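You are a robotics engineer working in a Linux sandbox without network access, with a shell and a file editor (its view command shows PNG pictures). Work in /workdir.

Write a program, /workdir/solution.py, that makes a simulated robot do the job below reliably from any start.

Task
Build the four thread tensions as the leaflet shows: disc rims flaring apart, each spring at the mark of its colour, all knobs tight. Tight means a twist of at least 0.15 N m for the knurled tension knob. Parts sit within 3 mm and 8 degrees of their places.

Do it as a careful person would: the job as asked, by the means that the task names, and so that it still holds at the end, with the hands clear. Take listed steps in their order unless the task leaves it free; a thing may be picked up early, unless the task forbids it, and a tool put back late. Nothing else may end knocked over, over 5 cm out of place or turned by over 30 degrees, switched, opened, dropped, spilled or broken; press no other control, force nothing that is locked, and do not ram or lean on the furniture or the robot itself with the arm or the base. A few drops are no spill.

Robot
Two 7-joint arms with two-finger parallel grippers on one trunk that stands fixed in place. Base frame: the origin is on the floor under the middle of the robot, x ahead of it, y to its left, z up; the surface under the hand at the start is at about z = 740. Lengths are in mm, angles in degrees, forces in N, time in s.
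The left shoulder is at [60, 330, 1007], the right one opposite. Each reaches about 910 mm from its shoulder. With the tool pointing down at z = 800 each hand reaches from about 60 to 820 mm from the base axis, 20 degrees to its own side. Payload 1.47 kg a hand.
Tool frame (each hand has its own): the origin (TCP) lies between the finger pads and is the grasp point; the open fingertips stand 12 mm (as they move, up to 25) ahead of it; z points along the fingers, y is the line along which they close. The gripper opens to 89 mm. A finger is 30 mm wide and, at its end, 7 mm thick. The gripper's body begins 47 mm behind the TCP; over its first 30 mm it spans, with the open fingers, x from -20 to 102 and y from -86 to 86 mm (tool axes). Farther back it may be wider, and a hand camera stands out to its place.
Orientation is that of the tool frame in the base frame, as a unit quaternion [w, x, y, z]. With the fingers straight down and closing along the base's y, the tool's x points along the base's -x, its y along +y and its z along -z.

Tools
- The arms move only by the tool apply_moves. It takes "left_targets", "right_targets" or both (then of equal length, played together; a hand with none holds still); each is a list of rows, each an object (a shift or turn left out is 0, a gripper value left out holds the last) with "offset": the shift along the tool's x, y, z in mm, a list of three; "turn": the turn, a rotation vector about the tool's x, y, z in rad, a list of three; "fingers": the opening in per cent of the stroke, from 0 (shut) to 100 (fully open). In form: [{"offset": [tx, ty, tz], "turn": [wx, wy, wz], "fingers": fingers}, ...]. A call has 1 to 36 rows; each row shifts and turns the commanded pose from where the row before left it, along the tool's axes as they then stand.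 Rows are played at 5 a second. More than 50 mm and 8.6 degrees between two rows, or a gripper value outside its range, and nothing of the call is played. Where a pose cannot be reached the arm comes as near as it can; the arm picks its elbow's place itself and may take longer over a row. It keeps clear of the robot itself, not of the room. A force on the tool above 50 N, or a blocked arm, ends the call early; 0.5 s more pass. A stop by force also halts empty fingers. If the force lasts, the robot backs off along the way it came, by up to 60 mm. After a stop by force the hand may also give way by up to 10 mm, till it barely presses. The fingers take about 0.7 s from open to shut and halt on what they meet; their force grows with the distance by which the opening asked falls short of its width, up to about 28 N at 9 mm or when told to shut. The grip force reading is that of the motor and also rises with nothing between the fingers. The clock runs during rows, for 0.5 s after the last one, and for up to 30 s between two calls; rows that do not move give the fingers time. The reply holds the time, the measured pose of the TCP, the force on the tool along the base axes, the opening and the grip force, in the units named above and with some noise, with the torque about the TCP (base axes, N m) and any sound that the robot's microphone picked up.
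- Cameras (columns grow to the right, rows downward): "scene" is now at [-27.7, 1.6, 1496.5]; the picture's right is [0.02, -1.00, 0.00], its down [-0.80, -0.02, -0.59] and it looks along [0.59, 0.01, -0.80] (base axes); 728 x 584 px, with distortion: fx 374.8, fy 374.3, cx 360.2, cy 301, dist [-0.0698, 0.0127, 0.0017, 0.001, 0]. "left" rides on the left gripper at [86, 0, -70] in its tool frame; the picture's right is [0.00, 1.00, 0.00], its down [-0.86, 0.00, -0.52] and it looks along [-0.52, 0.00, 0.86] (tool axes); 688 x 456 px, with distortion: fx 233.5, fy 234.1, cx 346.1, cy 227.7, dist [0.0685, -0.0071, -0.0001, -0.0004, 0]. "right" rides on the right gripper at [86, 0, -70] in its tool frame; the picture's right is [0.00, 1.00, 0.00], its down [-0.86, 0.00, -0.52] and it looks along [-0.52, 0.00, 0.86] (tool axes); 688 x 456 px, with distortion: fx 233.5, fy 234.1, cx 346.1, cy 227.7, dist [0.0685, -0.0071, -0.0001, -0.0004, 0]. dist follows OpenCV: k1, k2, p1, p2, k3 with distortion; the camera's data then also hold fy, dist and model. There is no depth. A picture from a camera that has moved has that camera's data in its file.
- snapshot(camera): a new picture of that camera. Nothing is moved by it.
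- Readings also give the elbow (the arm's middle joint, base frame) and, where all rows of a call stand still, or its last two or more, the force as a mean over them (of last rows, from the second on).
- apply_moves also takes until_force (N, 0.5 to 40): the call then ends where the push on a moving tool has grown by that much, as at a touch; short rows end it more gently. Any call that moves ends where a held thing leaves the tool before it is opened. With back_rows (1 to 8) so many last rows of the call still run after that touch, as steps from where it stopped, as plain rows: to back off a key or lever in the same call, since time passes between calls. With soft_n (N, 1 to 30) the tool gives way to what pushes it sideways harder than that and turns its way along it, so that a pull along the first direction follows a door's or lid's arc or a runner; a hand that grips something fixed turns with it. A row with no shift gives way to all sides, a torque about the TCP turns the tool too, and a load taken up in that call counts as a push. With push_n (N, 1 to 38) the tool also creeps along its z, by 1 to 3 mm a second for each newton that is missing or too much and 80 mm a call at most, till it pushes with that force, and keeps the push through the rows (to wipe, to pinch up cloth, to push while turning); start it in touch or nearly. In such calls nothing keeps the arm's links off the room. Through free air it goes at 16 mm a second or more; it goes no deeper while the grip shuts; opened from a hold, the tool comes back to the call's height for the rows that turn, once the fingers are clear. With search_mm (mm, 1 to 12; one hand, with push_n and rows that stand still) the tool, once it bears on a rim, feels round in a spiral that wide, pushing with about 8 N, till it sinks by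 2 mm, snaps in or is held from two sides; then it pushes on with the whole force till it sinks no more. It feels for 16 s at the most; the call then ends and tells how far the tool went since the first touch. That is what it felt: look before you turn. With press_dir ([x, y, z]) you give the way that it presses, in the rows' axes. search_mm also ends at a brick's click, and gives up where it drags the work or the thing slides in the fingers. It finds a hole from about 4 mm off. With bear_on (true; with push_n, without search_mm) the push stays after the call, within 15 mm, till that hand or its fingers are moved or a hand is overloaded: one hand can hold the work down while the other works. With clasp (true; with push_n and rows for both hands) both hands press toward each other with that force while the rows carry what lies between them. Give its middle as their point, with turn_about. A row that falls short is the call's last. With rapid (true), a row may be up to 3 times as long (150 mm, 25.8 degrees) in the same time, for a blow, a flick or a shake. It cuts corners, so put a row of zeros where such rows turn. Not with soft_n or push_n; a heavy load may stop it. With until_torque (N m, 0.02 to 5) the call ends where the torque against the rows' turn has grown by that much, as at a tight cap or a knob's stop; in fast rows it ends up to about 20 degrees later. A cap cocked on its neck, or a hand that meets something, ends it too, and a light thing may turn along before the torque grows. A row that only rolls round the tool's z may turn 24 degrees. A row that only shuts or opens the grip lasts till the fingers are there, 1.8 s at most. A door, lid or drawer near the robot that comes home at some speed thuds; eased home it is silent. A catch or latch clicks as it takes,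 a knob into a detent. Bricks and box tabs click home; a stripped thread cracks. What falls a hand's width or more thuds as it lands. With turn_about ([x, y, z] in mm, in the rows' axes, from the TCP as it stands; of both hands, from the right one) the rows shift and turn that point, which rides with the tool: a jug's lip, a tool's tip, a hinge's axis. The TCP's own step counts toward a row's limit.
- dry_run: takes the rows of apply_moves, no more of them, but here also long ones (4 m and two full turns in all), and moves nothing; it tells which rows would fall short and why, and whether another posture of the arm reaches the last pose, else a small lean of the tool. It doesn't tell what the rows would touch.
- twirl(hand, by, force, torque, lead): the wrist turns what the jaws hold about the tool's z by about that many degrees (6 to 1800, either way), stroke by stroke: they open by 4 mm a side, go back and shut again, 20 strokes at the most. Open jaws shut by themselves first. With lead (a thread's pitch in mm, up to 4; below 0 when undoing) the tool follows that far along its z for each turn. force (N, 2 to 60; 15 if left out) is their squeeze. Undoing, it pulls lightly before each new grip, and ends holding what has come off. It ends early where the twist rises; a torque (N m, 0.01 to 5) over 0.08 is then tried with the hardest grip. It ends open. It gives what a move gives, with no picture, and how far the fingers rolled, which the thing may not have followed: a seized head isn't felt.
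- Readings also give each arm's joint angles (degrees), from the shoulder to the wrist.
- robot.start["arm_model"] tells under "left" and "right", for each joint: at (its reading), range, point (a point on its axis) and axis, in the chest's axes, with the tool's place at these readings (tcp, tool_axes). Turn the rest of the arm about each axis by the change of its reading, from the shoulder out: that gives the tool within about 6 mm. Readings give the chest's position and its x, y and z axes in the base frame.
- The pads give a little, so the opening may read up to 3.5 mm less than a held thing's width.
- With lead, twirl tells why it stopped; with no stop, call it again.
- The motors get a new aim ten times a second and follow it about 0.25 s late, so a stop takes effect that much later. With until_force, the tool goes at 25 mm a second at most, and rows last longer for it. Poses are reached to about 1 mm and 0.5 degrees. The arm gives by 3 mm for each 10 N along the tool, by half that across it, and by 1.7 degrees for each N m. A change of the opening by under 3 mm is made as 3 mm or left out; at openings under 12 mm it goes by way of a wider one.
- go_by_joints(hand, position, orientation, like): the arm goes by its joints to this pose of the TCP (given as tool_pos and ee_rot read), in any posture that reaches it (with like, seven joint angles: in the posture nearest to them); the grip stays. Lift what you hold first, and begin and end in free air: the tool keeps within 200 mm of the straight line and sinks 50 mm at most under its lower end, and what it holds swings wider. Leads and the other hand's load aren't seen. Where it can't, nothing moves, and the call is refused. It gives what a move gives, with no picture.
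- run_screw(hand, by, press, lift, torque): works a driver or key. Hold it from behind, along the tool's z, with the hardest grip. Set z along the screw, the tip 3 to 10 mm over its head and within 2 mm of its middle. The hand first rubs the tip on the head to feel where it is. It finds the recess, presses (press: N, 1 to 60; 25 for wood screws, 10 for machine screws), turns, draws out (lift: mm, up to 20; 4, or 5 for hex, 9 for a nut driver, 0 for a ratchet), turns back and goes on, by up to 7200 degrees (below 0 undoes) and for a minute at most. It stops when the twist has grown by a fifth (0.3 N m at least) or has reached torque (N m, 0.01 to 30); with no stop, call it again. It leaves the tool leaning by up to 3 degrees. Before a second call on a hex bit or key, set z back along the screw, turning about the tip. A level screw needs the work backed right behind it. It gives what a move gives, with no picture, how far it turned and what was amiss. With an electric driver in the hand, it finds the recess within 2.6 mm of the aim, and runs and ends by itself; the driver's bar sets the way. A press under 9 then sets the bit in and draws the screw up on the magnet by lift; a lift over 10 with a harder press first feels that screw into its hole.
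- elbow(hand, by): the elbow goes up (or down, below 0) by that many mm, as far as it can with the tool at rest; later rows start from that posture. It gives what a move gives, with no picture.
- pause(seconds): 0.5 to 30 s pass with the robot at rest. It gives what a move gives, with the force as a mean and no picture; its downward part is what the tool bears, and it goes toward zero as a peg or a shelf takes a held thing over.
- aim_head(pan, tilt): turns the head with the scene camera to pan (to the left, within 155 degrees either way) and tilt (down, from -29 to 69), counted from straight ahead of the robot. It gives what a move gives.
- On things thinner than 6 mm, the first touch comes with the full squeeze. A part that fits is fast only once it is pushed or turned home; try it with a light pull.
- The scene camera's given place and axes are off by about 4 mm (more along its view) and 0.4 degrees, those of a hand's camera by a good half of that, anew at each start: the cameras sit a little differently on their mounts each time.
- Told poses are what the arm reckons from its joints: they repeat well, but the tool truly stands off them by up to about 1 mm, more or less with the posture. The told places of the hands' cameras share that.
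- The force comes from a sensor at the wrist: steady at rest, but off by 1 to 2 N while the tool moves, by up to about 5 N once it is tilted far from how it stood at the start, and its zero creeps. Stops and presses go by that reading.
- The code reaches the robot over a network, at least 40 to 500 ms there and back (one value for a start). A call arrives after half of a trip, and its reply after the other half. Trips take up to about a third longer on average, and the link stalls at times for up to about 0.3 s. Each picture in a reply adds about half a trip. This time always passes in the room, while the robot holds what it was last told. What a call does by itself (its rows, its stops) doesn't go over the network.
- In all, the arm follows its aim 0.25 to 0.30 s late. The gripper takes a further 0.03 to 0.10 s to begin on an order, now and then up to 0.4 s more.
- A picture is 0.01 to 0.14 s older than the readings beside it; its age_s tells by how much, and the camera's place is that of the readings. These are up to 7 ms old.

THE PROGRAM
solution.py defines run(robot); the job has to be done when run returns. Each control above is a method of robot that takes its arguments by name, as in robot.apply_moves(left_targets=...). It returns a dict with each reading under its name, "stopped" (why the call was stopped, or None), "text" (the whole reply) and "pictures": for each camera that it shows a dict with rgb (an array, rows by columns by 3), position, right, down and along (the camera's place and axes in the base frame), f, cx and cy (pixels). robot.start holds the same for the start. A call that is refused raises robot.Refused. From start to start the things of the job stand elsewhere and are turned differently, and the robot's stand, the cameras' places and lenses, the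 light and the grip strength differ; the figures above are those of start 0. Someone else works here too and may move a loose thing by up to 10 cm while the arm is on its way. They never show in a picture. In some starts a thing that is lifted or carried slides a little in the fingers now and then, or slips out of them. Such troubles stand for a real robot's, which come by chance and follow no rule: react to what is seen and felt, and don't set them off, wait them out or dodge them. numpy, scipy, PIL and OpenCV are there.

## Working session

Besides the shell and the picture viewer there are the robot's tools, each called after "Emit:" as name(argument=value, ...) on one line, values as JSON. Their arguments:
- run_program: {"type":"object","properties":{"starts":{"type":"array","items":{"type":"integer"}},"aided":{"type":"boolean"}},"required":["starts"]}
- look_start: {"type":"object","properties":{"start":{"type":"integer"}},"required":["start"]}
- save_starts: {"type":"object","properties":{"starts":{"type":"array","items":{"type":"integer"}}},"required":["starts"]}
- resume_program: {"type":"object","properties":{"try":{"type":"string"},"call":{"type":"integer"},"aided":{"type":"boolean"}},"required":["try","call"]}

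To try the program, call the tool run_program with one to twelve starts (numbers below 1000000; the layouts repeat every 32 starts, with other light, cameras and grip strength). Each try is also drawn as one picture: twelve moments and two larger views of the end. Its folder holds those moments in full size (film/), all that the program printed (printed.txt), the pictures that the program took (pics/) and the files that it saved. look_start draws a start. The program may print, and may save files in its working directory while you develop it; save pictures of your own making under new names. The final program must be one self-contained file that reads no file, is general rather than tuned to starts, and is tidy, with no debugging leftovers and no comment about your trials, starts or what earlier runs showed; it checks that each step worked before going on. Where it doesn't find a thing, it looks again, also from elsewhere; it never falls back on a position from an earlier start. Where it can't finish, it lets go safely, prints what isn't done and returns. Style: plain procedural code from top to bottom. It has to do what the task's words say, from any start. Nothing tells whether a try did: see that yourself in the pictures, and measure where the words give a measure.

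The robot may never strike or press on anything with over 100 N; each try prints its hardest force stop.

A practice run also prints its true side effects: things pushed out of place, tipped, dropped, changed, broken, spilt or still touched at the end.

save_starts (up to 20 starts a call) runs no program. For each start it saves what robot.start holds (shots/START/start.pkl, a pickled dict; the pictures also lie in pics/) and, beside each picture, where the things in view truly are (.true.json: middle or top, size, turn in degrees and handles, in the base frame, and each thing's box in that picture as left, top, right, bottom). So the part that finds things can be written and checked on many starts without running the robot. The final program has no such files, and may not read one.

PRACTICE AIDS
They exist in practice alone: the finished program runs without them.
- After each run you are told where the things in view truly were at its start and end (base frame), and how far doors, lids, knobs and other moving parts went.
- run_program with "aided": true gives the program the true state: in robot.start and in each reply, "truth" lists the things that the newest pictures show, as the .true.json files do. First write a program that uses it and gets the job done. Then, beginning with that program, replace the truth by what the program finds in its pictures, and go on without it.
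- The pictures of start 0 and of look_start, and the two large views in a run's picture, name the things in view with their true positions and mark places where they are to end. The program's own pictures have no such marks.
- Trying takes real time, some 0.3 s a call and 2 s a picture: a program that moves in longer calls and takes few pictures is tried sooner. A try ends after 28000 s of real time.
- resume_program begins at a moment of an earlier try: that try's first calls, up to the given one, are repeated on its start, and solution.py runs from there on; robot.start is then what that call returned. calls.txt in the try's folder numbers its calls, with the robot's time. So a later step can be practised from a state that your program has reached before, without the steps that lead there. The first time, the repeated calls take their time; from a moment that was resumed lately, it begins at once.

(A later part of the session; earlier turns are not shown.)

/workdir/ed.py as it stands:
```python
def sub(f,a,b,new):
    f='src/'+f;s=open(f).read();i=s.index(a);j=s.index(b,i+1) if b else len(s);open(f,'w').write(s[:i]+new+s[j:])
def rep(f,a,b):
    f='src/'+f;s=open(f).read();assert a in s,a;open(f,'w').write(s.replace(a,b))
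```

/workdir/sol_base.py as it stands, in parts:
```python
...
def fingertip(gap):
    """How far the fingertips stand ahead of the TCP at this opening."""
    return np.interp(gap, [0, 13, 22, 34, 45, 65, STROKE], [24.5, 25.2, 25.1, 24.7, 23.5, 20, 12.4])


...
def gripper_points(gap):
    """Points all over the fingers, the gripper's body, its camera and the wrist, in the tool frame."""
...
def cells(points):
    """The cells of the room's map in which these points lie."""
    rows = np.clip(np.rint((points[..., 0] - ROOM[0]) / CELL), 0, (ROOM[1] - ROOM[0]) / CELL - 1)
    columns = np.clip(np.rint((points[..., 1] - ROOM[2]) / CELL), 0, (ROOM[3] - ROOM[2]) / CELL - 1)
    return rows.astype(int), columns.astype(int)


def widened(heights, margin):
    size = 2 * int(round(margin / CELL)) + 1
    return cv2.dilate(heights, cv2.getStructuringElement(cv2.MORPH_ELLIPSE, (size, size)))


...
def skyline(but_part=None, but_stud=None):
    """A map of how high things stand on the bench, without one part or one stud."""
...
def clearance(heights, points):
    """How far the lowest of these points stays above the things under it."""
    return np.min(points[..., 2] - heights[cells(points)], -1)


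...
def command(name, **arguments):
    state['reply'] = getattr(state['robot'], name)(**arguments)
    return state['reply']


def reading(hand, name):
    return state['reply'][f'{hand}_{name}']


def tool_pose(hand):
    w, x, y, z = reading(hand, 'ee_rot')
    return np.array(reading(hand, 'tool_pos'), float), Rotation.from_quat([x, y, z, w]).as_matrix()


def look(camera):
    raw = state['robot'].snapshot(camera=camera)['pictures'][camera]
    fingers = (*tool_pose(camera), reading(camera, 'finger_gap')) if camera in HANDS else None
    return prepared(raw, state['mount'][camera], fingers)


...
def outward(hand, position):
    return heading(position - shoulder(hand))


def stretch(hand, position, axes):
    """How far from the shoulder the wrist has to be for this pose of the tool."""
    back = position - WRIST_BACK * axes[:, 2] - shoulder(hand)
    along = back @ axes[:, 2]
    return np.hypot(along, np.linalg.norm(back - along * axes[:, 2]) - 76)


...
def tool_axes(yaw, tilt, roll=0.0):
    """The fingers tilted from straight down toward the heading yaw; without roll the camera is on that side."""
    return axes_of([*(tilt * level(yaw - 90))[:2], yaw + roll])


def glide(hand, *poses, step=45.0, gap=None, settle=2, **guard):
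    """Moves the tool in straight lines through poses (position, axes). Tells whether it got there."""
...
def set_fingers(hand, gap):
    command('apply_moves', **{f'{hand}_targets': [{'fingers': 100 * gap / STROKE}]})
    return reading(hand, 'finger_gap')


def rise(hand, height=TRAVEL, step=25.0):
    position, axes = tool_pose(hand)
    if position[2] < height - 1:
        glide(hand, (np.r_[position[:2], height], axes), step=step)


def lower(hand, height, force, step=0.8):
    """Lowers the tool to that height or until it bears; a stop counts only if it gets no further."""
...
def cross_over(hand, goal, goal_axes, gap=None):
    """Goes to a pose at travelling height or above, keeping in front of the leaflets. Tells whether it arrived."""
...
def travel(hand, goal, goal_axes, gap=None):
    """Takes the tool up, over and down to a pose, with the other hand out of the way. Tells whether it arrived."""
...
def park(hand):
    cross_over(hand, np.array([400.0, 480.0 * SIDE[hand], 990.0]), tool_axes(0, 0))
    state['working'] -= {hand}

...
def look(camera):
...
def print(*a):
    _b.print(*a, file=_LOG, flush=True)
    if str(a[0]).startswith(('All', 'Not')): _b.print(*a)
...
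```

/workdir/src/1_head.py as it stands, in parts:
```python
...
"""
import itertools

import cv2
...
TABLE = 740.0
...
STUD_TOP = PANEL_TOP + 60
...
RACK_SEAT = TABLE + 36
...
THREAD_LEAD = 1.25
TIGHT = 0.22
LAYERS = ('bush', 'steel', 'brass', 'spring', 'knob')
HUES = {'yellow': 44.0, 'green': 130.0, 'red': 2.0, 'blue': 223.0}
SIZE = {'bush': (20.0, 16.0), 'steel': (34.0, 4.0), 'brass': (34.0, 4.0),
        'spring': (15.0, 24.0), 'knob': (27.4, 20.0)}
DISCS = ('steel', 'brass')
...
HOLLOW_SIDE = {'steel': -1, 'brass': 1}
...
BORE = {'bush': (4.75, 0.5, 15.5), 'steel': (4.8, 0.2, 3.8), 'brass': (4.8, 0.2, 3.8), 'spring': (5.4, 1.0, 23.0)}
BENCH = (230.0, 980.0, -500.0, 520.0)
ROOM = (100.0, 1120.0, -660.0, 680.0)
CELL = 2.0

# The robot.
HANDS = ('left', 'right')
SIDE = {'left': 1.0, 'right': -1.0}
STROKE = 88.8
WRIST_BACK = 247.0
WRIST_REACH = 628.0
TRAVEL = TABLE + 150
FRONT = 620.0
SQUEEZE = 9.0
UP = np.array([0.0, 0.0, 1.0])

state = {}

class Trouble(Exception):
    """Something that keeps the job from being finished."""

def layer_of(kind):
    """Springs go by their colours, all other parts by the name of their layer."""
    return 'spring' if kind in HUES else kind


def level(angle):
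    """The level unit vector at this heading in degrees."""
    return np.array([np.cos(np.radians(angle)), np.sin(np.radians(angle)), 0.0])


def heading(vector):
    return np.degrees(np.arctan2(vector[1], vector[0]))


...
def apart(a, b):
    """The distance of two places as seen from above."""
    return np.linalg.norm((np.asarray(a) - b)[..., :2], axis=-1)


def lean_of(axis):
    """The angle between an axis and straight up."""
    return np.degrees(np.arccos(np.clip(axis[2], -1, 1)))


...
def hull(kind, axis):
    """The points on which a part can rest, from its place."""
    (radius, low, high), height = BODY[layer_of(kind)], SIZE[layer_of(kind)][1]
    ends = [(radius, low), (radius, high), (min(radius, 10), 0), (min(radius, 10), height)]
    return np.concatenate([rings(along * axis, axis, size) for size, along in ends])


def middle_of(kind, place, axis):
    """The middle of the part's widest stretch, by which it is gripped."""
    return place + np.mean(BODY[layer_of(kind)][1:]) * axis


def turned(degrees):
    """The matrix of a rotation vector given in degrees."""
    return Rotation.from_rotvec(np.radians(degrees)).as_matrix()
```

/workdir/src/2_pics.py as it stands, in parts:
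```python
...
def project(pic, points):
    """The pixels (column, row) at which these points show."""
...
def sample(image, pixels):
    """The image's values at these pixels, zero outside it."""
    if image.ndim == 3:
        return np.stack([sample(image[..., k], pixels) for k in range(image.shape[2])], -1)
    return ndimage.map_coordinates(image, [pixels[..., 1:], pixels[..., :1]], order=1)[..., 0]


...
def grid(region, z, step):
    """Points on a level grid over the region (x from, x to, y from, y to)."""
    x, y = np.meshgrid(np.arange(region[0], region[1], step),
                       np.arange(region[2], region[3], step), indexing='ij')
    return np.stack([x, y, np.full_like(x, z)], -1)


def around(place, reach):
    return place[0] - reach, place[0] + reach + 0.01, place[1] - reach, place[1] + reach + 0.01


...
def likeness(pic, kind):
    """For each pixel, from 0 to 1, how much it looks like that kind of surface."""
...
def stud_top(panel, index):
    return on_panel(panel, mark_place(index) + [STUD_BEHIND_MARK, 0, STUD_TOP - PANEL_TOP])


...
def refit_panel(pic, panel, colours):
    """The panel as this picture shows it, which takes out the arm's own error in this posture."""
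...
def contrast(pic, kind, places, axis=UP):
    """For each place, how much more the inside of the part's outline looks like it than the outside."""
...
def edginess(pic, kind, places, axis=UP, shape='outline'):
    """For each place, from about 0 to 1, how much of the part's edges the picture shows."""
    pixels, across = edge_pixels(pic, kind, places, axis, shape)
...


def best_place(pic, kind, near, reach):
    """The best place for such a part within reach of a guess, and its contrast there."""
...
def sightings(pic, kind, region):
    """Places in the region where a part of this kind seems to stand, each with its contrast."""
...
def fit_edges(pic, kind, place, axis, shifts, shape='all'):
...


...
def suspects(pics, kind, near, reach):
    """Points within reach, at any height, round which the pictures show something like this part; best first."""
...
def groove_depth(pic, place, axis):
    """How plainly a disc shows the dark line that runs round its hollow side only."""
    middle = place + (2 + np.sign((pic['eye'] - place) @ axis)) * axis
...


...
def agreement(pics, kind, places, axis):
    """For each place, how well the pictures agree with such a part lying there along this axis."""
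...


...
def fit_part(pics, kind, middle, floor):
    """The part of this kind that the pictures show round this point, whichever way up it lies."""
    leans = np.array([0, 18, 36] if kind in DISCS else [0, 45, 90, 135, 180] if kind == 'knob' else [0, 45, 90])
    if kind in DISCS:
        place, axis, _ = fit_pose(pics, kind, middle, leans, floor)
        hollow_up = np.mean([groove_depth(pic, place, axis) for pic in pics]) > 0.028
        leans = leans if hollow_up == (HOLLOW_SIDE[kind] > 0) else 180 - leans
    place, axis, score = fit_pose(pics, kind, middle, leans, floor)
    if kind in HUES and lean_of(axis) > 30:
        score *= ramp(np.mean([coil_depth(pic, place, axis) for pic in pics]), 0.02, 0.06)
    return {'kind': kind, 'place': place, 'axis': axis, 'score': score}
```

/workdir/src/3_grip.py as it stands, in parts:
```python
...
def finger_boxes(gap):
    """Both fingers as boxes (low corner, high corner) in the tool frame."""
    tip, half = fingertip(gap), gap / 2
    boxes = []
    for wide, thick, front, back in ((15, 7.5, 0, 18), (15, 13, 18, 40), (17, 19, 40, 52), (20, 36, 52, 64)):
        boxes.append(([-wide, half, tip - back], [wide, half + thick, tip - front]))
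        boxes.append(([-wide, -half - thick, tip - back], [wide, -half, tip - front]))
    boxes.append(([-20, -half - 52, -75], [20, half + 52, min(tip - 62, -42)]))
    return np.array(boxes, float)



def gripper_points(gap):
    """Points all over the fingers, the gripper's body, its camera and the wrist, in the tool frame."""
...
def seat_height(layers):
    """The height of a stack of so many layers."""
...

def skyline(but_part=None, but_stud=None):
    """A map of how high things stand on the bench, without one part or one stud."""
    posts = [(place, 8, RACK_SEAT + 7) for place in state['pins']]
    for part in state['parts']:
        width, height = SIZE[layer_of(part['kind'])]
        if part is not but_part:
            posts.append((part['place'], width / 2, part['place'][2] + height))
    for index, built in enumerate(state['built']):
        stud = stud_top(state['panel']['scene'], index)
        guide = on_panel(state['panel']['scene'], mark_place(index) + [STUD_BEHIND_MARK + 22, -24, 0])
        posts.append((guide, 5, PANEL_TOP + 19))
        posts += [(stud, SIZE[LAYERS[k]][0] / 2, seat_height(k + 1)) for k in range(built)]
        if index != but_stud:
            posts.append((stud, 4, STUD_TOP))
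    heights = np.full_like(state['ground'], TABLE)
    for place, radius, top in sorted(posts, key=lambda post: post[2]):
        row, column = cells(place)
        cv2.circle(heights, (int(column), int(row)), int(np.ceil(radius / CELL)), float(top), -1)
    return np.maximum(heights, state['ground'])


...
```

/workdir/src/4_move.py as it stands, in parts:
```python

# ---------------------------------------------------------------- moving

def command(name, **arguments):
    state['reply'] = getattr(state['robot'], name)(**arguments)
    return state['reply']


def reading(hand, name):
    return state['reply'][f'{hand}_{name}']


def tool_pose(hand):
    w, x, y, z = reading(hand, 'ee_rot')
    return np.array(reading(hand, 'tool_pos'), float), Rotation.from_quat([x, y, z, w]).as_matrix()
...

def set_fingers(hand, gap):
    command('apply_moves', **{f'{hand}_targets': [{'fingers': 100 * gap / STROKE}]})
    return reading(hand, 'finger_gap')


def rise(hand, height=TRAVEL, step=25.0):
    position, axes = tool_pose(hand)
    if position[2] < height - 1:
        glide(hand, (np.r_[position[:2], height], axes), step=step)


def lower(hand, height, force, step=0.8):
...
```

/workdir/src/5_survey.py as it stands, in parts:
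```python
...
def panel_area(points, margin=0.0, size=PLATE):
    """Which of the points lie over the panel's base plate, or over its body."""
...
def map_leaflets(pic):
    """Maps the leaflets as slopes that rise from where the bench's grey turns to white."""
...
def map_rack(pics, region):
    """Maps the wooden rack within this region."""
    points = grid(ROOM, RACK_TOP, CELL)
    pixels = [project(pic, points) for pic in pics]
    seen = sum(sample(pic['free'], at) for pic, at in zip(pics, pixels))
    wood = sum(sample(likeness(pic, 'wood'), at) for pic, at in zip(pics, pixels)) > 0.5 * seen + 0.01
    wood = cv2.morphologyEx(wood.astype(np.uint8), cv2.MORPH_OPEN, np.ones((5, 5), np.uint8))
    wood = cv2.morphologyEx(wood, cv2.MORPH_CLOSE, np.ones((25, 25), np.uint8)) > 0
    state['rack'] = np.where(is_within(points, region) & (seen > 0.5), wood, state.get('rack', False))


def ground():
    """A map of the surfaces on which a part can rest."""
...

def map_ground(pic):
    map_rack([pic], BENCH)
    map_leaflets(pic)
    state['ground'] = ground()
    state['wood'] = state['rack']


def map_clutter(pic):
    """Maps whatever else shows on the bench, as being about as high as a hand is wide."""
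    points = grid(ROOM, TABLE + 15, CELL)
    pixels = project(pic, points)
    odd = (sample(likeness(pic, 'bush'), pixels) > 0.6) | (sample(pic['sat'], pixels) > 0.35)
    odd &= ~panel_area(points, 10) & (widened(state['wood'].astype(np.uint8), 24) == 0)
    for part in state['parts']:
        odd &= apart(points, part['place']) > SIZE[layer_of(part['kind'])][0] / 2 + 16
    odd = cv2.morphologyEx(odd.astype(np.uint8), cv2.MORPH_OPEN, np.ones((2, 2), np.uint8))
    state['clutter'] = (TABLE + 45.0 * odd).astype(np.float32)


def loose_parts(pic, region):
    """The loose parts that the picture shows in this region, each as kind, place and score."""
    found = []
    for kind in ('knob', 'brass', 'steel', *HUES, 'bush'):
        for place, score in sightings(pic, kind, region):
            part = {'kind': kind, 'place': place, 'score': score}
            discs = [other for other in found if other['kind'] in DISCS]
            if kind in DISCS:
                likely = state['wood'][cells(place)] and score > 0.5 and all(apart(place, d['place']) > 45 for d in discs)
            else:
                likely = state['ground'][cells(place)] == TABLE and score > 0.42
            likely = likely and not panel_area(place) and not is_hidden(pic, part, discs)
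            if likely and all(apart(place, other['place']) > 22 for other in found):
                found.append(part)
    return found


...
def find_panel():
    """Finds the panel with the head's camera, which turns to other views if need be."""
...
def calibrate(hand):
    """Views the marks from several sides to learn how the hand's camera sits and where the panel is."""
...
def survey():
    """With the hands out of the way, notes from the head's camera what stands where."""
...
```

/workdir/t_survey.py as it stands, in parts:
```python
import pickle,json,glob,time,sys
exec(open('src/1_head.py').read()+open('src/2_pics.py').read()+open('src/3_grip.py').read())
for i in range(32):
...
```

```bash
mkdir -p /workdir/new && cd /workdir && cat > new/6_work.py <<'E'

# ---------------------------------------------------------------- planning a grip

def opening(width):
    """How wide the fingers open for a part of this width."""
    return width + (10 if width > 30 else 13)


def planned_hold(kind, tilt):
    """Where an upright part's place is to be in the tool frame when it is gripped at this tilt."""
    axes = tool_axes(0, tilt)
    tip = fingertip(SIZE[layer_of(kind)][0])
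    if kind in DISCS:
        return np.array([0, 0, tip - 11]) - 2 * axes[2]
    through = np.array([-0.24 * tilt * (kind != 'knob'), 0, tip])
    lowest = np.array([-15.0 * np.sign(tilt), 0, tip])
    spare = {'bush': 2.0, 'spring': 3.0, 'knob': 6.0}[layer_of(kind)]
    return through - axes[2] * (spare + axes[2] @ (through - lowest))


def priced_maps(heights):
    """Height maps with several margins, each with the cost of touching it."""
    maps = [(widened(heights, margin), price) for margin, price in ((2, 25), (4, 6), (8, 2), (14, 1), (0, 100))]
    return maps + [(widened(state['clutter'], margin), price) for margin, price in ((2, 8), (10, 2))]


def best_yaw(hand, place, hold, tilt, body, maps, give, turns=TURNS, wish=None):
    """The cost, the tool's axes and the rise above the place that suit best for working there.

    The tool may stay up to give higher. Its heading is one of the turns from straight out, and near the wish.
    """
    best = (np.inf, None, 0.0)
    for turn in turns:
        yaw = outward(hand, place) + turn
        axes = tool_axes(yaw, tilt)
        position = place - axes @ hold
        near, far = sorted(stretch(hand, np.r_[position[:2], z], axes) for z in (position[2], TRAVEL + 10))
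        if near < 200 or far > WRIST_REACH or abs(turn) > 120:
            continue
        points = position + body @ axes.T
        lift = np.clip(1 - clearance(maps[1][0], points), 0, give)
        cost = (turn / 60) ** 2 + ((turn if wish is None else yaw - wish) / 60) ** 2
        cost += (max(far - 590, 0) + max(310 - near, 0)) / 25 + lift / 10
        cost += sum(price for heights, price in maps if clearance(heights, points) + lift < 0.5)
        cost += 4 * sum(apart(place, where) < 20 and np.trace(axes.T @ how) > 2.97 for where, how in state['tried'])
        if cost < best[0]:
            best = (cost, axes, lift)
    return best


def best_put(hand, index, hold, tilt, body, maps):
    """The cost, the tool's axes and the height of the drop for putting a part so held on this stud."""
    seat = next_seat(index)
    return best_yaw(hand, seat, hold, tilt, body, maps, max(STUD_TOP - 14 - seat[2], 0), wish=0)


def plan_direct(part, index):
    """The best hand, tilt and headings to take an upright part and put it on this stud."""
    kind = part['kind']
    width, height = SIZE[layer_of(kind)]
    body = gripper_points(opening(width))
    from_maps, to_maps = priced_maps(skyline(but_part=part)), priced_maps(skyline(part, index))
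    spare = 0 if kind in DISCS else height / 2 - 2 - 4 * (kind == 'knob')
    plans = []
    for hand, tilt in itertools.product(HANDS, (0,) if kind == 'knob' else (0, 12, 24, 34, 44)):
        hold = planned_hold(kind, tilt)
        take = best_yaw(hand, part['place'], hold, tilt, body, from_maps, spare)
        hold = hold - take[2] * tool_axes(0, tilt)[2]
        put = best_put(hand, index, hold, tilt, body, to_maps)
        plans.append({'cost': take[0] + put[0] + (kind != 'knob') * ((tilt - 24) / 12) ** 2, 'hand': hand,
                      'width': width, 'hold': hold, 'take': take[1], 'put': put[1], 'lift': put[2]})
    return min(plans, key=lambda plan: plan['cost'])


def upright_tilt(axis):
    """The tilt of the tool at which a part stands upright that has this axis in the tool frame."""
    return np.degrees(np.arctan2(axis[0], -axis[2]))


def best_setting(kind, hold, axis):
    """The cost and the tilt for setting a part so held down on the bench, as nearly upright as can be."""
    points = hold + hull(kind, axis)
    options = []
    for tilt in range(-24, 57, 8):
        up = tool_axes(0, tilt)[2]
        lean = lean_of([0, 0, up @ axis if kind in (*DISCS, 'knob') else abs(up @ axis)])
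        drop = max((points @ up).min() + 15 * abs(up[0]) - 25 * up[2], 0)
        options.append((lean / 6 + 10 * (lean > RIGHTS_ITSELF[layer_of(kind)]) + drop / 3 + abs(tilt) / 100, tilt))
    return min(options)


def passing_cost(hand, axis, index):
    """The cost of getting a disc so held the right way up into a hand that reaches its stud."""
    tilt = upright_tilt(axis)
    slant = (tilt + 90) % 180 - 90
    passes = 0 if PUT_TILTS[0] < tilt < PUT_TILTS[1] else 1 if abs(tilt) > 90 else 2
    hand = other_hand(hand) if passes == 1 else hand
    over = np.r_[next_seat(index)[:2], TRAVEL + 10]
    too_far = stretch(hand, over, tool_axes(outward(hand, over), 0 if passes else tilt)) > WRIST_REACH - 5
    return 5 * passes + (slant / 20) ** 2 + 20 * too_far


def plan_rescue(part, index):
    """The best grip on a part that lies anyhow, or that no hand can bring straight to its stud."""
    kind, axis = part['kind'], part['axis']
    middle = middle_of(kind, part['place'], axis)
    maps = priced_maps(skyline(but_part=part))
    ways = [(None, 0)] if abs(axis[2]) == 1 else [(0, 0), (180, 0)]
    ways += [(90, 1), (270, 1)] if abs(axis[2]) < 0.3 and kind not in DISCS else []
    plans = [{'cost': np.inf}]
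    for hand, (across, by_ends) in itertools.product(HANDS, ways):
        width = SIZE[layer_of(kind)][by_ends]
        body, tip = gripper_points(opening(width)), fingertip(width)
        turns = TURNS if across is None else [(heading(axis) + across - outward(hand, middle) + 180) % 360 - 180]
        for tilt, ahead in itertools.product(range(-24, 49, 12), range(-8, 9, 4)):
            cost, axes, lift = best_yaw(hand, middle, [ahead, 0, tip - 10], tilt, body, maps, 10, turns)
            if axes is None:
                continue
            gripped = [ahead, 0, tip - 10] - (lift - 1.5 * (kind in DISCS)) * axes[2]
            hold = gripped + (part['place'] - middle) @ axes
            cost += (gripped[0] / 5) ** 2 + max(gripped[2] - tip + 5, 0) ** 2 / 2
            cost += passing_cost(hand, axis @ axes, index) if kind in DISCS else best_setting(kind, hold, axis @ axes)[0]
            plans.append({'cost': 25 + cost, 'hand': hand, 'width': width, 'hold': hold, 'take': axes, 'put': None})
    return min(plans, key=lambda plan: plan['cost'])


def plan_part(part, index):
    """How to take this part for this stud, or None. A plan that has no 'put' only gets hold of it."""
    plan = plan_direct(part, index) if part['axis'][2] == 1 else {'cost': np.inf}
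    if plan['cost'] > 60:
        plan = plan_rescue(part, index)
    return dict(plan, kind=part['kind'], index=index) if plan['cost'] < 125 else None


def choose(kind, index):
    """The part of this kind to take next, with its plan: a stray one, else the surest and easiest."""
    options = [(part, plan_part(part, index)) for part in state['parts'] if part['kind'] == kind]
    return min([(part, plan) for part, plan in options if plan], default=None,
               key=lambda option: option[1]['cost'] + 40 * max(0.7 - option[0]['score'], 0) - 100 * option[0]['stray'])


# ---------------------------------------------------------------- taking a part

def is_genuine(pic, kind, place):
    """Whether what stands there has such a part's hole, or its cap if it is a knob."""
    width, height = SIZE[layer_of(kind)]
    ring = np.array([level(angle) for angle in range(0, 360, 20)])

    def share(surface, radius):
        return sample(likeness(pic, surface), project(pic, place + height * UP + radius * ring)).mean()

    def brightness(radius):
        return sample(pic['value'], project(pic, place + height * UP + radius * ring)).mean()

    if kind == 'bush':
        return share('bush', 7.5) > 0.6 and share('bush', 3) > 0.5
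    if kind == 'knob':
        return share('bush', 12) > 0.5 and share('bush', 5) < 0.4
    if kind in HUES:
        return share(kind, 6.3) > 0.55 and brightness(2) < 0.8 * brightness(6.3)
    return True


def standing_at(pic, kind, places):
    """The exact place of the first of these places at which such a part truly stands upright, or None."""
    for place in places:
        place = fit_edges(pic, kind, place, UP, np.eye(3)[:2])[0]
        if agreement([pic], kind, place, UP) > STANDS[layer_of(kind)] and is_genuine(pic, kind, place):
            return place
    return None


def close_look(hand, part):
    """Looks for the part round about where it was and notes its place. Tells whether it is there."""
    pic, kind = look(hand), part['kind']
    others = [other['place'] for other in state['parts'] if other is not part and other['kind'] == kind]
    place = standing_at(pic, kind, [best_place(pic, kind, part['place'], 9)[0]])
    if place is None:
        place = standing_at(pic, kind, [place for place, _ in sightings(pic, kind, around(part['place'], 115))
                                        if not panel_area(place) and all(apart(place, other) > 15 for other in others)])
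    if place is not None:
        part.update(place=place, score=1.0)
    return place is not None


def forget(part):
    state['parts'] = [other for other in state['parts'] if other is not part]
    state['last_seen'][part['kind']] = part['place']


def approach(part, plan):
    """Brings the hand over the part and makes sure of its place. Gives the plan to go on with, or None."""
    for _ in range(4):
        hand, axes, expected, sure = plan['hand'], plan['take'], part['place'], part['score'] > 0.7
        above = expected - axes @ plan['hold'] + (55 if sure else 95) * UP
        if not travel(hand, above, axes, gap=opening(plan['width'])):
            break
        if part['stray'] and plan['put'] is None:
            return plan
        if not close_look(hand, part):
            forget(part)
            state['refuted'].append(part)
            return None
        if sure and apart(part['place'], expected) < 6:
            return plan
        plan = plan_part(part, plan['index'])
        if not plan:
            return None
    state['tried'].append((part['place'], plan['take']))
    return None


def take(part, plan):
    """Picks the part up and notes in the plan how it sits in the fingers."""
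    hand, axes = plan['hand'], plan['take']
    grip = part['place'] - axes @ plan['hold']
    forget(part)
    state['tried'].append((part['place'], axes))
    if glide(hand, (grip + 36 * UP, axes), step=15, until_force=6) and glide(hand, (grip + 6 * UP, axes), step=15, until_force=5):
        glide(hand, (grip, axes), step=2, until_force=4)
    position, axes = tool_pose(hand)
    if position[2] > grip[2] + 4 or not shut_on(hand, plan['width']):
        raise Lost
    plan.update(hold=(part['place'] - position) @ axes, axis=part['axis'] @ axes, gap=reading(hand, 'finger_gap'))
    state['held'] = plan
    if not glide(hand, (position + 14 * UP, axes), step=4, until_force=12):
        raise Lost
    rise(hand)


def let_go(plan):
    """Opens the fingers and draws the hand up clear of the studs."""
    state['held'] = None
    if reading(plan['hand'], 'finger_gap') < plan['width'] + 4:
        set_fingers(plan['hand'], opening(plan['width']))
    rise(plan['hand'], STUD_TOP + 42, step=15)


def measure_hold(pic, plan):
    """Notes from the picture how the part now sits in the fingers. A turn is believed only if it is plain."""
    kind = plan['kind']
    position, axes = tool_pose(plan['hand'])
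    place, axis, pivot = position + axes @ plan['hold'], axes @ plan['axis'], axes[:, 1]
    middle = axis * SIZE[layer_of(kind)][1] / 2
    ways = np.array([np.cross(UP, pivot), pivot])
    shifts = np.array(list(itertools.product(np.arange(-10, 10.1, 0.5), (-1, -0.5, 0, 0.5, 1))))
    shape = 'cap' if kind == 'knob' else 'all'
    fits = []
    for turn in (0,) if kind == 'knob' else range(-20, 21, 4):
        along = turned(pivot * turn) @ axis
        places = place + middle - turned(pivot * turn) @ middle + shifts @ ways
        scores = edginess(pic, kind, places, along, shape) - 0.005 * np.abs(shifts).sum(1)
        if kind not in DISCS:
            scores += 0.3 * contrast(pic, kind, places, along)
        found = fit_edges(pic, kind, places[np.argmax(scores)], along, ways, shape)
        fits.append((found[2] - 0.04 * (turn != 0) - 0.002 * abs(turn), found))
    place, axis, strength = max(fits, key=lambda fit: fit[0])[1]
    if strength > 0.25:
        plan['hold'], plan['axis'] = (place - position) @ axes, axis @ axes


# ---------------------------------------------------------------- righting a part

def set_down(plan):
    """Lowers the held part onto a free spot of the bench, as nearly upright as the hand can turn it."""
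    hand, heights = plan['hand'], skyline()
    tilt = best_setting(plan['kind'], plan['hold'], plan['axis'])[1]
    up = tool_axes(0, tilt)[2]
    foot = middle_of(plan['kind'], plan['hold'], plan['axis'])
    foot = foot + up * np.min((plan['hold'] + hull(plan['kind'], plan['axis']) - foot) @ up)
    room = ndimage.distance_transform_edt(np.maximum(heights, state['clutter']) == TABLE) * CELL
    spots = grid((340, 500, -140, 180), TABLE, 20).reshape(-1, 3)
    spots = sorted(spots, key=lambda spot: apart(spot, [400, 20, 0]) / 5 - min(room[cells(spot)], 70))[:10]
    body, maps = gripper_points(opening(plan['width'])), priced_maps(heights)
    options = [(*best_yaw(hand, spot, foot, tilt, body, maps, 25), spot) for spot in spots]
    cost, axes, lift, spot = min(options, key=lambda option: option[0])
    if cost > 100 or not travel(hand, spot - axes @ foot + (lift + 15) * UP, axes):
        raise Trouble('there is no free spot to set a part down')
    glide(hand, (spot - axes @ foot + (lift + 5) * UP, axes), step=3, until_force=3)
    lower(hand, (spot - axes @ foot)[2] + lift - 6, 2)


def hand_over(plan):
    """Passes the held disc to the other hand, which then holds it by its other side."""
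    giver, taker, meeting = plan['hand'], other_hand(plan['hand']), np.array([460.0, 0.0, 970.0])
    slant = (upright_tilt(plan['axis']) + 90) % 180 - 90
    giving = tool_axes(-SIDE[giver] * (90 - slant), 90, 90 * SIDE[giver])
    taking = tool_axes(-SIDE[taker] * 90, 90)
    grip = np.array([0, 0, fingertip(plan['width']) - 8])
    state['working'] = set(HANDS)
    try:
        if not (cross_over(giver, meeting - giving @ (plan['hold'] + 2 * plan['axis']), giving)
                and cross_over(taker, meeting - taking @ (grip + [0, 0, 90]), taking, gap=plan['width'] + 20)):
            return
        position, giving = tool_pose(giver)
        middle, axis = position + giving @ (plan['hold'] + 2 * plan['axis']), giving @ plan['axis']
        glide(taker, (middle - taking @ (grip + [0, 0, 30]), taking), step=15, until_force=5)
        for shift in (0, 1.5, -1.5, 3, -3):
            if not glide(taker, (middle + shift * UP - taking @ grip, taking), step=4, until_force=5):
                return
            if shut_on(taker, plan['width']) and reading(taker, 'finger_gap') < plan['gap'] + 1.2:
                position, taking = tool_pose(taker)
                axis = np.round(axis @ taking)
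                plan.update(hand=taker, hold=(middle - position) @ taking * [1, 0, 1] - 2 * axis, axis=axis,
                            gap=reading(taker, 'finger_gap'))
                set_fingers(giver, plan['width'] + 20)
                return
            set_fingers(taker, plan['width'] + 20)
    finally:
        position, axes = tool_pose(other_hand(plan['hand']))
        glide(other_hand(plan['hand']), (position - 100 * axes[:, 2], axes), step=15)


def right_disc(plan):
    """Passes the disc from hand to hand until it is the right way up, and plans how to put it on its stud."""
    kind, index = plan['kind'], plan['index']
    body, maps = gripper_points(opening(plan['width'])), priced_maps(skyline(but_stud=index))
    for passes in range(4):
        if passes:
            hand_over(plan)
        hand, spot = plan['hand'], np.array([460.0, 0.0, TRAVEL])
        slant = (upright_tilt(plan['axis']) + 90) % 180 - 90
        travel(hand, spot, tool_axes(outward(hand, spot), np.clip(slant, -24, 48)))
        pic = look(hand)
        measure_hold(pic, plan)
        position, axes = tool_pose(hand)
        place, axis = position + axes @ plan['hold'], axes @ plan['axis']
        if (groove_depth(pic, place, axis) > 0.055) != ((pic['eye'] - place) @ axis * HOLLOW_SIDE[kind] > 0):
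            plan.update(hold=plan['hold'] + 4 * plan['axis'], axis=-plan['axis'])
        tilt = upright_tilt(plan['axis'])
        cost, put, lift = best_put(hand, index, plan['hold'], tilt, body, maps)
        if PUT_TILTS[0] - 6 < tilt < PUT_TILTS[1] + 6 and cost < 60:
            plan.update(put=put, lift=lift)
            return


# ---------------------------------------------------------------- putting a part on its stud

def upright_axes(plan):
    """The planned axes for putting, turned so that the part as it is held stands upright."""
    axis = plan['put'] @ plan['axis']
    lean = np.degrees(np.arcsin(np.cross(axis, UP) @ plan['put'][:, 1]))
    return plan['put'] if plan['kind'] == 'knob' or abs(lean) < 3 else turned(plan['put'][:, 1] * lean) @ plan['put']


def feel_for_stud(plan, touch, axes):
    """Lowers the part from just over its stud until it bears. Gives how far that is past the stud's top."""
    hand = plan['hand']
    glide(hand, (touch + 22 * UP, axes), step=25)
    if glide(hand, (touch + 10 * UP, axes), step=6, until_force=3):
        glide(hand, (touch + 4 * UP, axes), step=3, until_force=3)
    if apart(tool_pose(hand)[0], touch) > 2:
        return 0.0
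    lower(hand, touch[2] - 13, 2.5)
    if plan['kind'] == 'knob':
        command('apply_moves', **{f'{hand}_targets': [{'offset': [0, 0, 0]}] * 3}, push_n=6, search_mm=3)
    return touch[2] - tool_pose(hand)[0][2]


def thread_on(plan):
    """Brings the held part over its stud and lowers it. Tells whether the stud is in its hole."""
    hand, index = plan['hand'], plan['index']
    stud = stud_top(state['panel'][hand], index)
    for shift in ((0, 0), (0, 0), (1.2, 0), (-1.2, 0), (0, 1.2), (0, -1.2), (2.4, 0), (-2.4, 0)):
        axes = upright_axes(plan)
        ahead, aside = np.cross(UP, axes[:, 1]), axes[:, 1]
        travel(hand, stud - 75 * ahead + 22 * UP - axes @ plan['hold'], axes)
        pic = look(hand)
        measure_hold(pic, plan)
        panel = refit_panel(pic, state['panel'][hand], state['colours'])
        stud = stud if panel is None else stud_top(panel, index)
        axes = upright_axes(plan)
        touch = stud + shift[0] * ahead + shift[1] * aside - axes @ plan['hold']
        depth = feel_for_stud(plan, touch, axes)
        if depth > 11 or (plan['kind'] == 'knob' and (depth > 2.3 or 'sank' in (state['reply']['stopped'] or ''))):
            return True
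        if depth < -1.5:
            plan['hold'] = plan['hold'] + (depth + 1) * axes[2]
        rise(hand, touch[2] + 22)
    return False


def slide_down(plan):
    """Lowers the part along its stud as far as the fingers have room."""
    position, axes = tool_pose(plan['hand'])
    drop = (position + axes @ plan['hold'])[2] - next_seat(plan['index'])[2] - max(plan['lift'], 1.5)
    glide(plan['hand'], (position - drop * UP, axes), step=4, settle=0, until_force=4)


def screw_down(plan):
    """Runs the knob down its stud and notes whether the twist for tight was reached twice running."""
    hand = plan['hand']
    position, axes = tool_pose(hand)
    middle = np.r_[(position + axes @ plan['hold'])[:2], next_seat(plan['index'])[2] + 29]
    state['held'], stops = None, 0
    for _ in range(9):
        reply = command('twirl', hand=hand, by=1440, force=15, torque=TIGHT, lead=THREAD_LEAD)
        stops = stops + 1 if 'torque asked for' in (reply['stopped'] or '') else 0
        if stops == 2:
            break
        glide(hand, (middle + 4 * UP, plan['put']), (middle, plan['put']))
    glide(hand, (middle + 45 * UP, tool_pose(hand)[1]), (middle + 55 * UP, plan['put']), step=15)
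    plan['tight'] = stops == 2


def is_seated(plan):
    """Whether a picture shows the part at its level on the stud, where else the layer under it would show."""
    kind, hand, seat = plan['kind'], plan['hand'], next_seat(plan['index'], plan['hand'])
    if apart(tool_pose(hand)[0], seat) > 40:
        return False
    pic = look(hand)
    if kind == 'knob':
        return is_screwed_home(pic, plan)
    radii, height = {'bush': ([8], 16), 'steel': ([8.5], 3), 'brass': (np.arange(12, 17.1, 0.5), 3.5),
                     'spring': ([6, 7], 16)}[layer_of(kind)]
    facing = heading(pic['eye'] - seat)
    points = [[seat + radius * level(facing + angle) + height * UP for radius in radii] for angle in range(-60, 61, 15)]
    return sample(likeness(pic, kind), project(pic, np.array(points))).max(1).mean() > 0.55


def is_screwed_home(pic, plan):
    """Whether the knob is tight and shows at its level. One that sticks on the thread is not to be pulled off."""
    panel = refit_panel(pic, state['panel'][plan['hand']], state['colours'])
    stud = stud_top(state['panel'][plan['hand']] if panel is None else panel, plan['index'])
    places = stud + np.arange(-20, 5, 0.25)[:, None] * UP
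    scores = contrast(pic, 'knob', places) + edginess(pic, 'knob', places, shape='cap')
    height = places[np.argmax(scores), 2] - stud[2] + STUD_TOP
    if 'tight' not in plan or not (plan['tight'] or (scores.max() > 0.8 and height < STUD_TOP - 6)):
        return False
    if not (plan['tight'] and scores.max() > 0.8 and -5 < height - next_seat(plan['index'])[2] < 2.5):
        raise Trouble(f'the knob on the {state["colours"][plan["index"]]} stud is not tight at its level')
    return True


# ---------------------------------------------------------------- the job

def find_part(kind, index):
    """A part of this kind with its plan. If none is known, the head looks again, and then the hands do."""
    option = choose(kind, index)
    if not option:
        survey()
        option = choose(kind, index)
    if not option:
        sweep(kind)
        option = choose(kind, index)
    if not option:
        raise Trouble(f'no {layer_of(kind)} for the {state["colours"][index]} stud is to be found within reach')
    return option


def bring(part, plan):
    """Takes the part to its stud if that can be done, and else to a free spot, and lets go of it."""
    try:
        take(part, plan)
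        if plan['put'] is None and plan['kind'] in DISCS:
            right_disc(plan)
        if plan['put'] is None or not thread_on(plan):
            set_down(plan)
        elif plan['kind'] == 'knob':
            screw_down(plan)
        else:
            slide_down(plan)
    except Lost:
        print(f'The {layer_of(plan["kind"])} is not in the fingers; looking for it.')
    let_go(plan)


def add_layer(index):
    """Puts the next part on this stud."""
    layer = LAYERS[state['built'][index]]
    kind = state['colours'][index] if layer == 'spring' else layer
    state['tried'] = []
    for _ in range(14):
        part, plan = find_part(kind, index)
        plan = approach(part, plan)
        if not plan:
            continue
        bring(part, plan)
        if not is_seated(plan):
            stray = look_for(kind, tool_pose(plan['hand'])[0])
            if not stray or kind == 'knob' or stray['axis'][2] < 1 or np.linalg.norm(stray['place'] - next_seat(index)) > 3:
                continue
            forget(stray)
        state['built'][index] += 1
        return
    raise Trouble(f'no {layer} could be put on the {state["colours"][index]} stud')


def clear_away():
    """Sets down whatever is still held, and takes the hands away from the work."""
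    plan = state['held']
    if plan:
        with contextlib.suppress(Lost, Trouble, state['robot'].Refused):
            set_down(plan)
        let_go(plan)
    for hand in list(state['working']):
        park(hand)


def run(robot):
    state.clear()
    state.update(robot=robot, reply=robot.start, working=set(), held=None, built=[0] * 4,
                 parts=[], refuted=[], last_seen={}, tried=[], pins=[], rack=False,
                 mount={camera: np.zeros(6) for camera in (*HANDS, 'scene')})
    try:
        for hand in reversed(HANDS):
            park(hand)
        find_panel()
        for hand in HANDS:
            calibrate(hand)
        survey()
        for index in [0] * len(LAYERS) + [1, 2, 3] * len(LAYERS):
            add_layer(index)
        print('All four tensions are built.')
    except (Trouble, robot.Refused) as trouble:
        print(f'Not finished: {trouble}.')
        for index, built in enumerate(state['built']):
            if built < len(LAYERS):
                print(f'Stud {index + 1} from the left still lacks: {", ".join(LAYERS[built:])}.')
    with contextlib.suppress(robot.Refused):
        clear_away()
E
cat /tmp/bash_jobs.1000/f3a12a56043c/stdout; wc -l o2.txt
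```

```text
47 o2.txt
```

```bash
cd /workdir && cp new/6_work.py src/6_work.py && python3 - <<'E'
exec(open('ed.py').read())
rep('1_head.py',"import itertools\n","import contextlib\nimport itertools\n")
rep('1_head.py',"""BENCH = (230.0""","""RIGHTS_ITSELF = {'bush': 40, 'steel': 60, 'brass': 60, 'spring': 18, 'knob': 28}
BENCH = (230.0""")
rep('1_head.py',"""CELL = 2.0
""","""CELL = 2.0

# How well a picture has to agree with a part that is expected, and with one that is searched for.
STANDS = {'bush': 0.9, 'steel': 0.4, 'brass': 0.7, 'spring': 0.8, 'knob': 0.9}
SURE = {'bush': 1.05, 'steel': 0.55, 'brass': 0.8, 'spring': 1.05, 'knob': 0.95}
""")
rep('1_head.py',"""SQUEEZE = 9.0
""","""SQUEEZE = 9.0
TURNS = range(-105, 106, 15)
PUT_TILTS = (-10, 44)
""")
rep('1_head.py','''def layer_of(kind):''','''class Lost(Exception):
    """The part is not in the fingers, or no longer."""


def other_hand(hand):
    return HANDS[1 - HANDS.index(hand)]


def layer_of(kind):''')
rep('3_grip.py','''    return np.array(boxes, float)



''','''    return np.array(boxes, float)


''')
rep('3_grip.py','''def skyline(''','''def next_seat(index, camera='scene'):
    """Where the next part on this stud is to rest."""
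    return np.r_[stud_top(state['panel'][camera], index)[:2], seat_height(state['built'][index])]


def skyline(''')
rep('3_grip.py','''        width, height = SIZE[layer_of(part['kind'])]
        if part is not but_part:
            posts.append((part['place'], width / 2, part['place'][2] + height))
''','''        points = part['place'] + hull(part['kind'], part['axis'])
        if part is not but_part:
            posts.append((points.mean(0), apart(points, points.mean(0)).max() - 0.01, points[:, 2].max()))
''')
sub('4_move.py','def command','def reading','''def command(name, **arguments):
    """Calls one of the robot's controls, and raises Lost if the held part has left the fingers meanwhile."""
    reply = state['reply'] = getattr(state['robot'], name)(**arguments)
    held = state['held']
    if held and ('held thing left' in (reply['stopped'] or '') or reading(held['hand'], 'finger_gap') < held['gap'] - 3.5):
        state['held'] = None
        raise Lost
    return reply


''')
sub('4_move.py','def set_fingers','def rise','''def set_fingers(hand, gap):
    command('apply_moves', **{f'{hand}_targets': [{'fingers': 100 * gap / STROKE}]})


def shut_on(hand, width):
    """Shuts the fingers. Tells whether they have met something of this width."""
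    set_fingers(hand, width - SQUEEZE)
    return abs(reading(hand, 'finger_gap') - width) < 3.5


''')
rep('4_move.py','''# ---------------------------------------------------------------- moving''','''# ---------------------------------------------------------------- moving''')
rep('5_survey.py',"wood, state.get('rack', False))","wood, state['rack'])")
sub('5_survey.py','def map_ground','def map_clutter','')
rep('5_survey.py',"widened(state['wood'].astype","widened(state['rack'].astype")
rep('5_survey.py',"state['wood'][cells(place)]","state['rack'][cells(place)]")
rep('5_survey.py',"part = {'kind': kind, 'place': place, 'score': score}","part = {'kind': kind, 'place': place, 'axis': UP, 'score': score, 'stray': False}")
rep('5_survey.py',"each as kind, place and score","all taken to stand upright")
rep('5_survey.py',"""    map_ground(pic)
""","""    map_rack([pic], BENCH)
    if 'leaflets' not in state:
        map_leaflets(pic)
    state['ground'] = ground()
""")
rep('2_pics.py',"""    return {'kind': kind, 'place': place, 'axis': axis, 'score': score}""","""    return {'kind': kind, 'place': place, 'axis': axis, 'score': score, 'stray': True}""")
open('src/5_survey.py','a').write('''

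# ---------------------------------------------------------------- searching for a stray part

def views_of(place):
    """Pictures of a place from above and from several sides, taken with the nearer hand."""
    hand = 'left' if place[1] > 0 else 'right'
    body, leaflets = gripper_points(STROKE), widened(state['leaflets'].astype(np.float32), 20)
    pics = []
    for roll in (-110, 0, 110)[::1 if reading(hand, 'joint angles')[6] * SIDE[hand] < 0 else -1]:
        for tilt in (0, 12, -12, 24, -24, 36, 48):
            axes = tool_axes(outward(hand, place), tilt, roll)
            position = np.r_[place[:2], TABLE + 10] + axes[:, 2] * (TRAVEL - TABLE - 10) / axes[2, 2]
            if 230 < stretch(hand, position, axes) < WRIST_REACH - 10 and clearance(leaflets, position + body @ axes.T) > 10:
                if travel(hand, position + 0.1 * UP, axes, gap=STROKE):
                    pics.append(look(hand))
                break
    return pics


def is_known(point):
    """Whether this point belongs to a part that has been noted or built in."""
    middles = [middle_of(part['kind'], part['place'], part['axis']) for part in state['parts']]
    seats = [next_seat(index) for index in range(4)]
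    return (any(apart(point, middle) < 10 and abs(point[2] - middle[2]) < 16 for middle in middles)
            or any(apart(point, seat) < 10 and point[2] < seat[2] for seat in seats))


def strays(kind, near, reach):
    """What looks like parts of this kind within reach of a place and is not known yet; the likeliest first."""
    pics = views_of(near)
    if len(pics) < 2:
        return []
    map_rack(pics, around(near, 120))
    state['ground'] = ground()
    floor = -widened(-state['ground'], 4)
    points = [point for point in suspects(pics, kind, near, reach) if not is_known(point + 3 * UP)]
    parts = [fit_part(pics, kind, point, floor) for point in points[:5]]
    parts = [part for part in parts if not is_known(middle_of(kind, part['place'], part['axis']))]
    return sorted(parts, key=lambda part: -part['score'])


def settle(part):
    """Takes out the small errors of a fit where the part plainly stands on the ground or sits on a post."""
    middle = middle_of(part['kind'], part['place'], part['axis'])
    if abs(part['axis'][2]) > 0.985:
        part['axis'] = UP * np.sign(part['axis'][2])
    part['place'] = middle - middle_of(part['kind'], 0, part['axis'])
    points = part['place'] + hull(part['kind'], part['axis'])
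    on_post = part['kind'] in DISCS and any(apart(pin, middle) < 6 for pin in state['pins']) and middle[2] > RACK_SEAT - 8
    raised = points[:, 2].min() - RACK_SEAT if on_post else clearance(state['ground'], points)
    if abs(raised) < 3.5:
        part['place'] -= raised * UP


def look_for(kind, near):
    """Looks round a place for a stray part of this kind, and again from right above it. Notes and gives it."""
    for guess in strays(kind, near, 160)[:2]:
        if guess['score'] > 0.6 * SURE[layer_of(kind)]:
            for part in strays(kind, guess['place'], 30)[:1]:
                if part['score'] > SURE[layer_of(kind)]:
                    settle(part)
                    state['parts'].append(part)
                    return part
    return None


def sweep(kind):
    """Searches the whole bench for a part of this kind, outward from where one was last seen."""
    start = state['last_seen'].get(kind, state['panel']['scene'][:3])
    spots = grid((320, 700, -360, 380), TABLE, 180).reshape(-1, 3)
    for spot in spots[np.argsort(apart(spots, start))]:
        if look_for(kind, spot):
            return
''')
E
tail -c 300 src/2_pics.py; head -c 200 src/3_grip.py; cat /tmp/bash_jobs.1000/f3a12a56043c/stdout; wc -l o2.txt
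```

```text
0 - leans
    place, axis, score = fit_pose(pics, kind, middle, leans, floor)
    if kind in HUES and lean_of(axis) > 30:
        score *= ramp(np.mean([coil_depth(pic, place, axis) for pic in pics]), 0.02, 0.06)
    return {'kind': kind, 'place': place, 'axis': axis, 'score': score, 'stray': True}
# ---------------------------------------------------------------- the gripper and its room

def fingertip(gap):
    """How far the fingertips stand ahead of the TCP at this opening."""
    return np.1 [317.5 101.  750. ] [318.9  96.6 753.1] 89 0.48 6.5
2 [ 590. -175.  762.] [ 592.  -170.7  747.9] 179 1.39 6.9
3 [ 594. -173.  770.] [ 596.1 -180.5  747.9] 179 1.49 7.4
4 [517.5  33.5 744. ] [519.8  30.1 753.1] 91 0.63 7.2
4 [516.5 -89.5 750. ] [520.1 -86.1 747.6] 180 1.48 6.9
7 [524. -92. 750.] [521.  -82.8 748.8] 179 1.1 8.2
8 [ 370.  -172.5  762. ] [ 373.6 -170.5  746.8] 180 1.45 7.7
10 [ 458.  -191.5  762. ] [ 457.5 -189.1  753.2] 90 1.19 7.1
11 [ 462.5 -194.   770. ] [ 457.8 -189.2  754. ] 90 1.29 7.6
11 [ 376.5 -175.5  744. ] [ 372.8 -170.4  747.2] 180 0.87 6.8
13 [ 530. -151.  750.] [ 533.1 -149.6  753.2] 92 0.5 6.6
14 [ 507. -114.  756.] [ 509.2 -115.   747. ] 180 1.45 7.4
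15 [ 681. -320.  762.] [ 681.8 -324.   746.9] 180 1.49 6.6
15 [ 520.5 -126.5  770. ] [ 513.6 -120.1  754.2] 90 0.83 7.2
5 [571.  -29.5 762. ] [570.  -28.4 770.4] 1 1.13 6.7
0 [ 433.  -176.5  770. ] [ 435.  -179.5  752.5] 1 1.5 7.2
bush 0 [ 1. -2.1 -0.4] 0 1.58 F 0.39
steel 0 - F 0.39
brass 154 [ 1.1 -2.8 0.1] 153 1.49 F 0.5
yellow 0 [ 1.1 -1.9 -0.4] 1 1.66 c0.04 F 0.3
bush 90 [ 1.3 -1.7 -0.5] 90 1.63 F 0.34
bush 90 - F 0.31
bush 0 [ 1.7 -0.2 0.2] 0 1.57 F 0.56
steel 0 - F 0.44
steel 0 - F 0.33
steel 0 - F 0.35
brass 0 [ 0.5 -1.3 -0.4] 1 1.49 F 0.53
brass 0 - F 0
brass 163 [ 1.6 -1.5 0.5] 161 1.56 F 0
green 0 [ 0.7 -2.4 -0.5] 0 1.64 c0.01 F 0.0
red 180 [ 1.1 -3.4 -0.3] 2 1.56 c0.09 F 0.4
bush 0 - F 0.37
steel 180 [0.8 0.3 0.2] 180 0.97 F 0.39
brass 180 [-0.2 0.1 -0.1] 179 1.36 F 0.53
yellow 0 [0.2 0.3 0.4] 0 1.61 c0.02 F 0.81
bush 0 [-0. -0.4 -0.5] 0 1.50 F 0.65
bush 90 [ 0.2 -0.1 -0.2] 88 1.15 F 0.77
bush 0 [ 0.3 0.3 -0.5] 0 1.47 F 0.6
steel 0 - F 0.46
steel 0 - F 0.3
steel 14 [0. 0. 2.1] 24 0.62 F 0.43
brass 25 [ 0.6 0.1 -0.4] 27 1.53 F 0.52
brass 180 [ 1.3 0.4 -0.5] 177 1.42 F 0
brass 7 [ 0.9 -0.6 -2.2] 20 1.14 F 0.33
green 90 [ 0.1 0. -0.4] 91 1.46 c0.30 F 0.0
red 90 - F 0.28
bush 0 [ 0.4 -0.5 -0.5] 0 1.52 F 0.69
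steel 0 [ 0. -0.1 0.4] 3 0.56 F 0.33
brass 161 [ 0.3 -0.4 0.1] 160 1.35 F 0.47
yellow 90 [-0.4 -0.1 0.9] 92 1.38 c0.28 F 0.11
bush 0 [-0.2 -0.1 -0.4] 1 1.54 F 0.53
bush 90 [ 0.6 -0.1 -0.3] 89 1.60 F 0.83
bush 0 [ 0.7 -0.5 -0.5] 0 1.52 F 0.68
steel 17 [-0.8 1.8 1.8] 26 0.62 F 0.26
steel 0 - F 0.42
steel 0 - F 0.42
brass 0 [ 0.7 -0.1 0.3] 2 1.12 F 0.47
brass 0 - F 0
brass 35 [-1. 0.7 -0. ] 33 1.24 F 0.4
green 90 [ 0.2 -0.2 -1. ] 90 1.40 c0.30 F 0.14
red 90 [-0.6 -1.5 1.7] 90 0.62 c0.13 F 0.0
blue 90 [ 0.4 0.4 -0.8] 90 1.28 c0.23 F 0.07
bush 90 [-0.4 0.2 -0.5] 90 1.58 F 0.62
steel 160 [ 0.4 0.4 -1.3] 161 0.80 F 0.35
brass 0 - F 0.36
yellow 180 [-0.2 -0.4 0.7] 0 1.59 c0.07 F 0.63
bush 180 [-0.2 0.9 -0.4] 1 1.42 F 0.66
bush 180 [0.4 0.4 0.4] 0 1.68 F 0.57
bush 0 [-0.1 0.3 -0.3] 1 1.15 F 0.61
steel 23 [-0.2 0.7 0.7] 26 0.72 F 0.34
steel 0 - F 0.38
steel 180 [-0.3 0.5 -0.2] 179 1.15 F 0.21
brass 0 - F 0.42
brass 0 [1.2 0.5 0. ] 3 0.96 F 0.45
brass 0 - F 0.48
green 0 [ 0.5 0.9 -0.5] 0 1.67 c0.01 F 0.0
red 126 [-0. 0.4 -0.1] 50 1.24 c0.30 F 0.18
blue 90 [ 0.7 -0. -0. ] 90 1.41 c0.30 F 0.0
62 o2.txt
```

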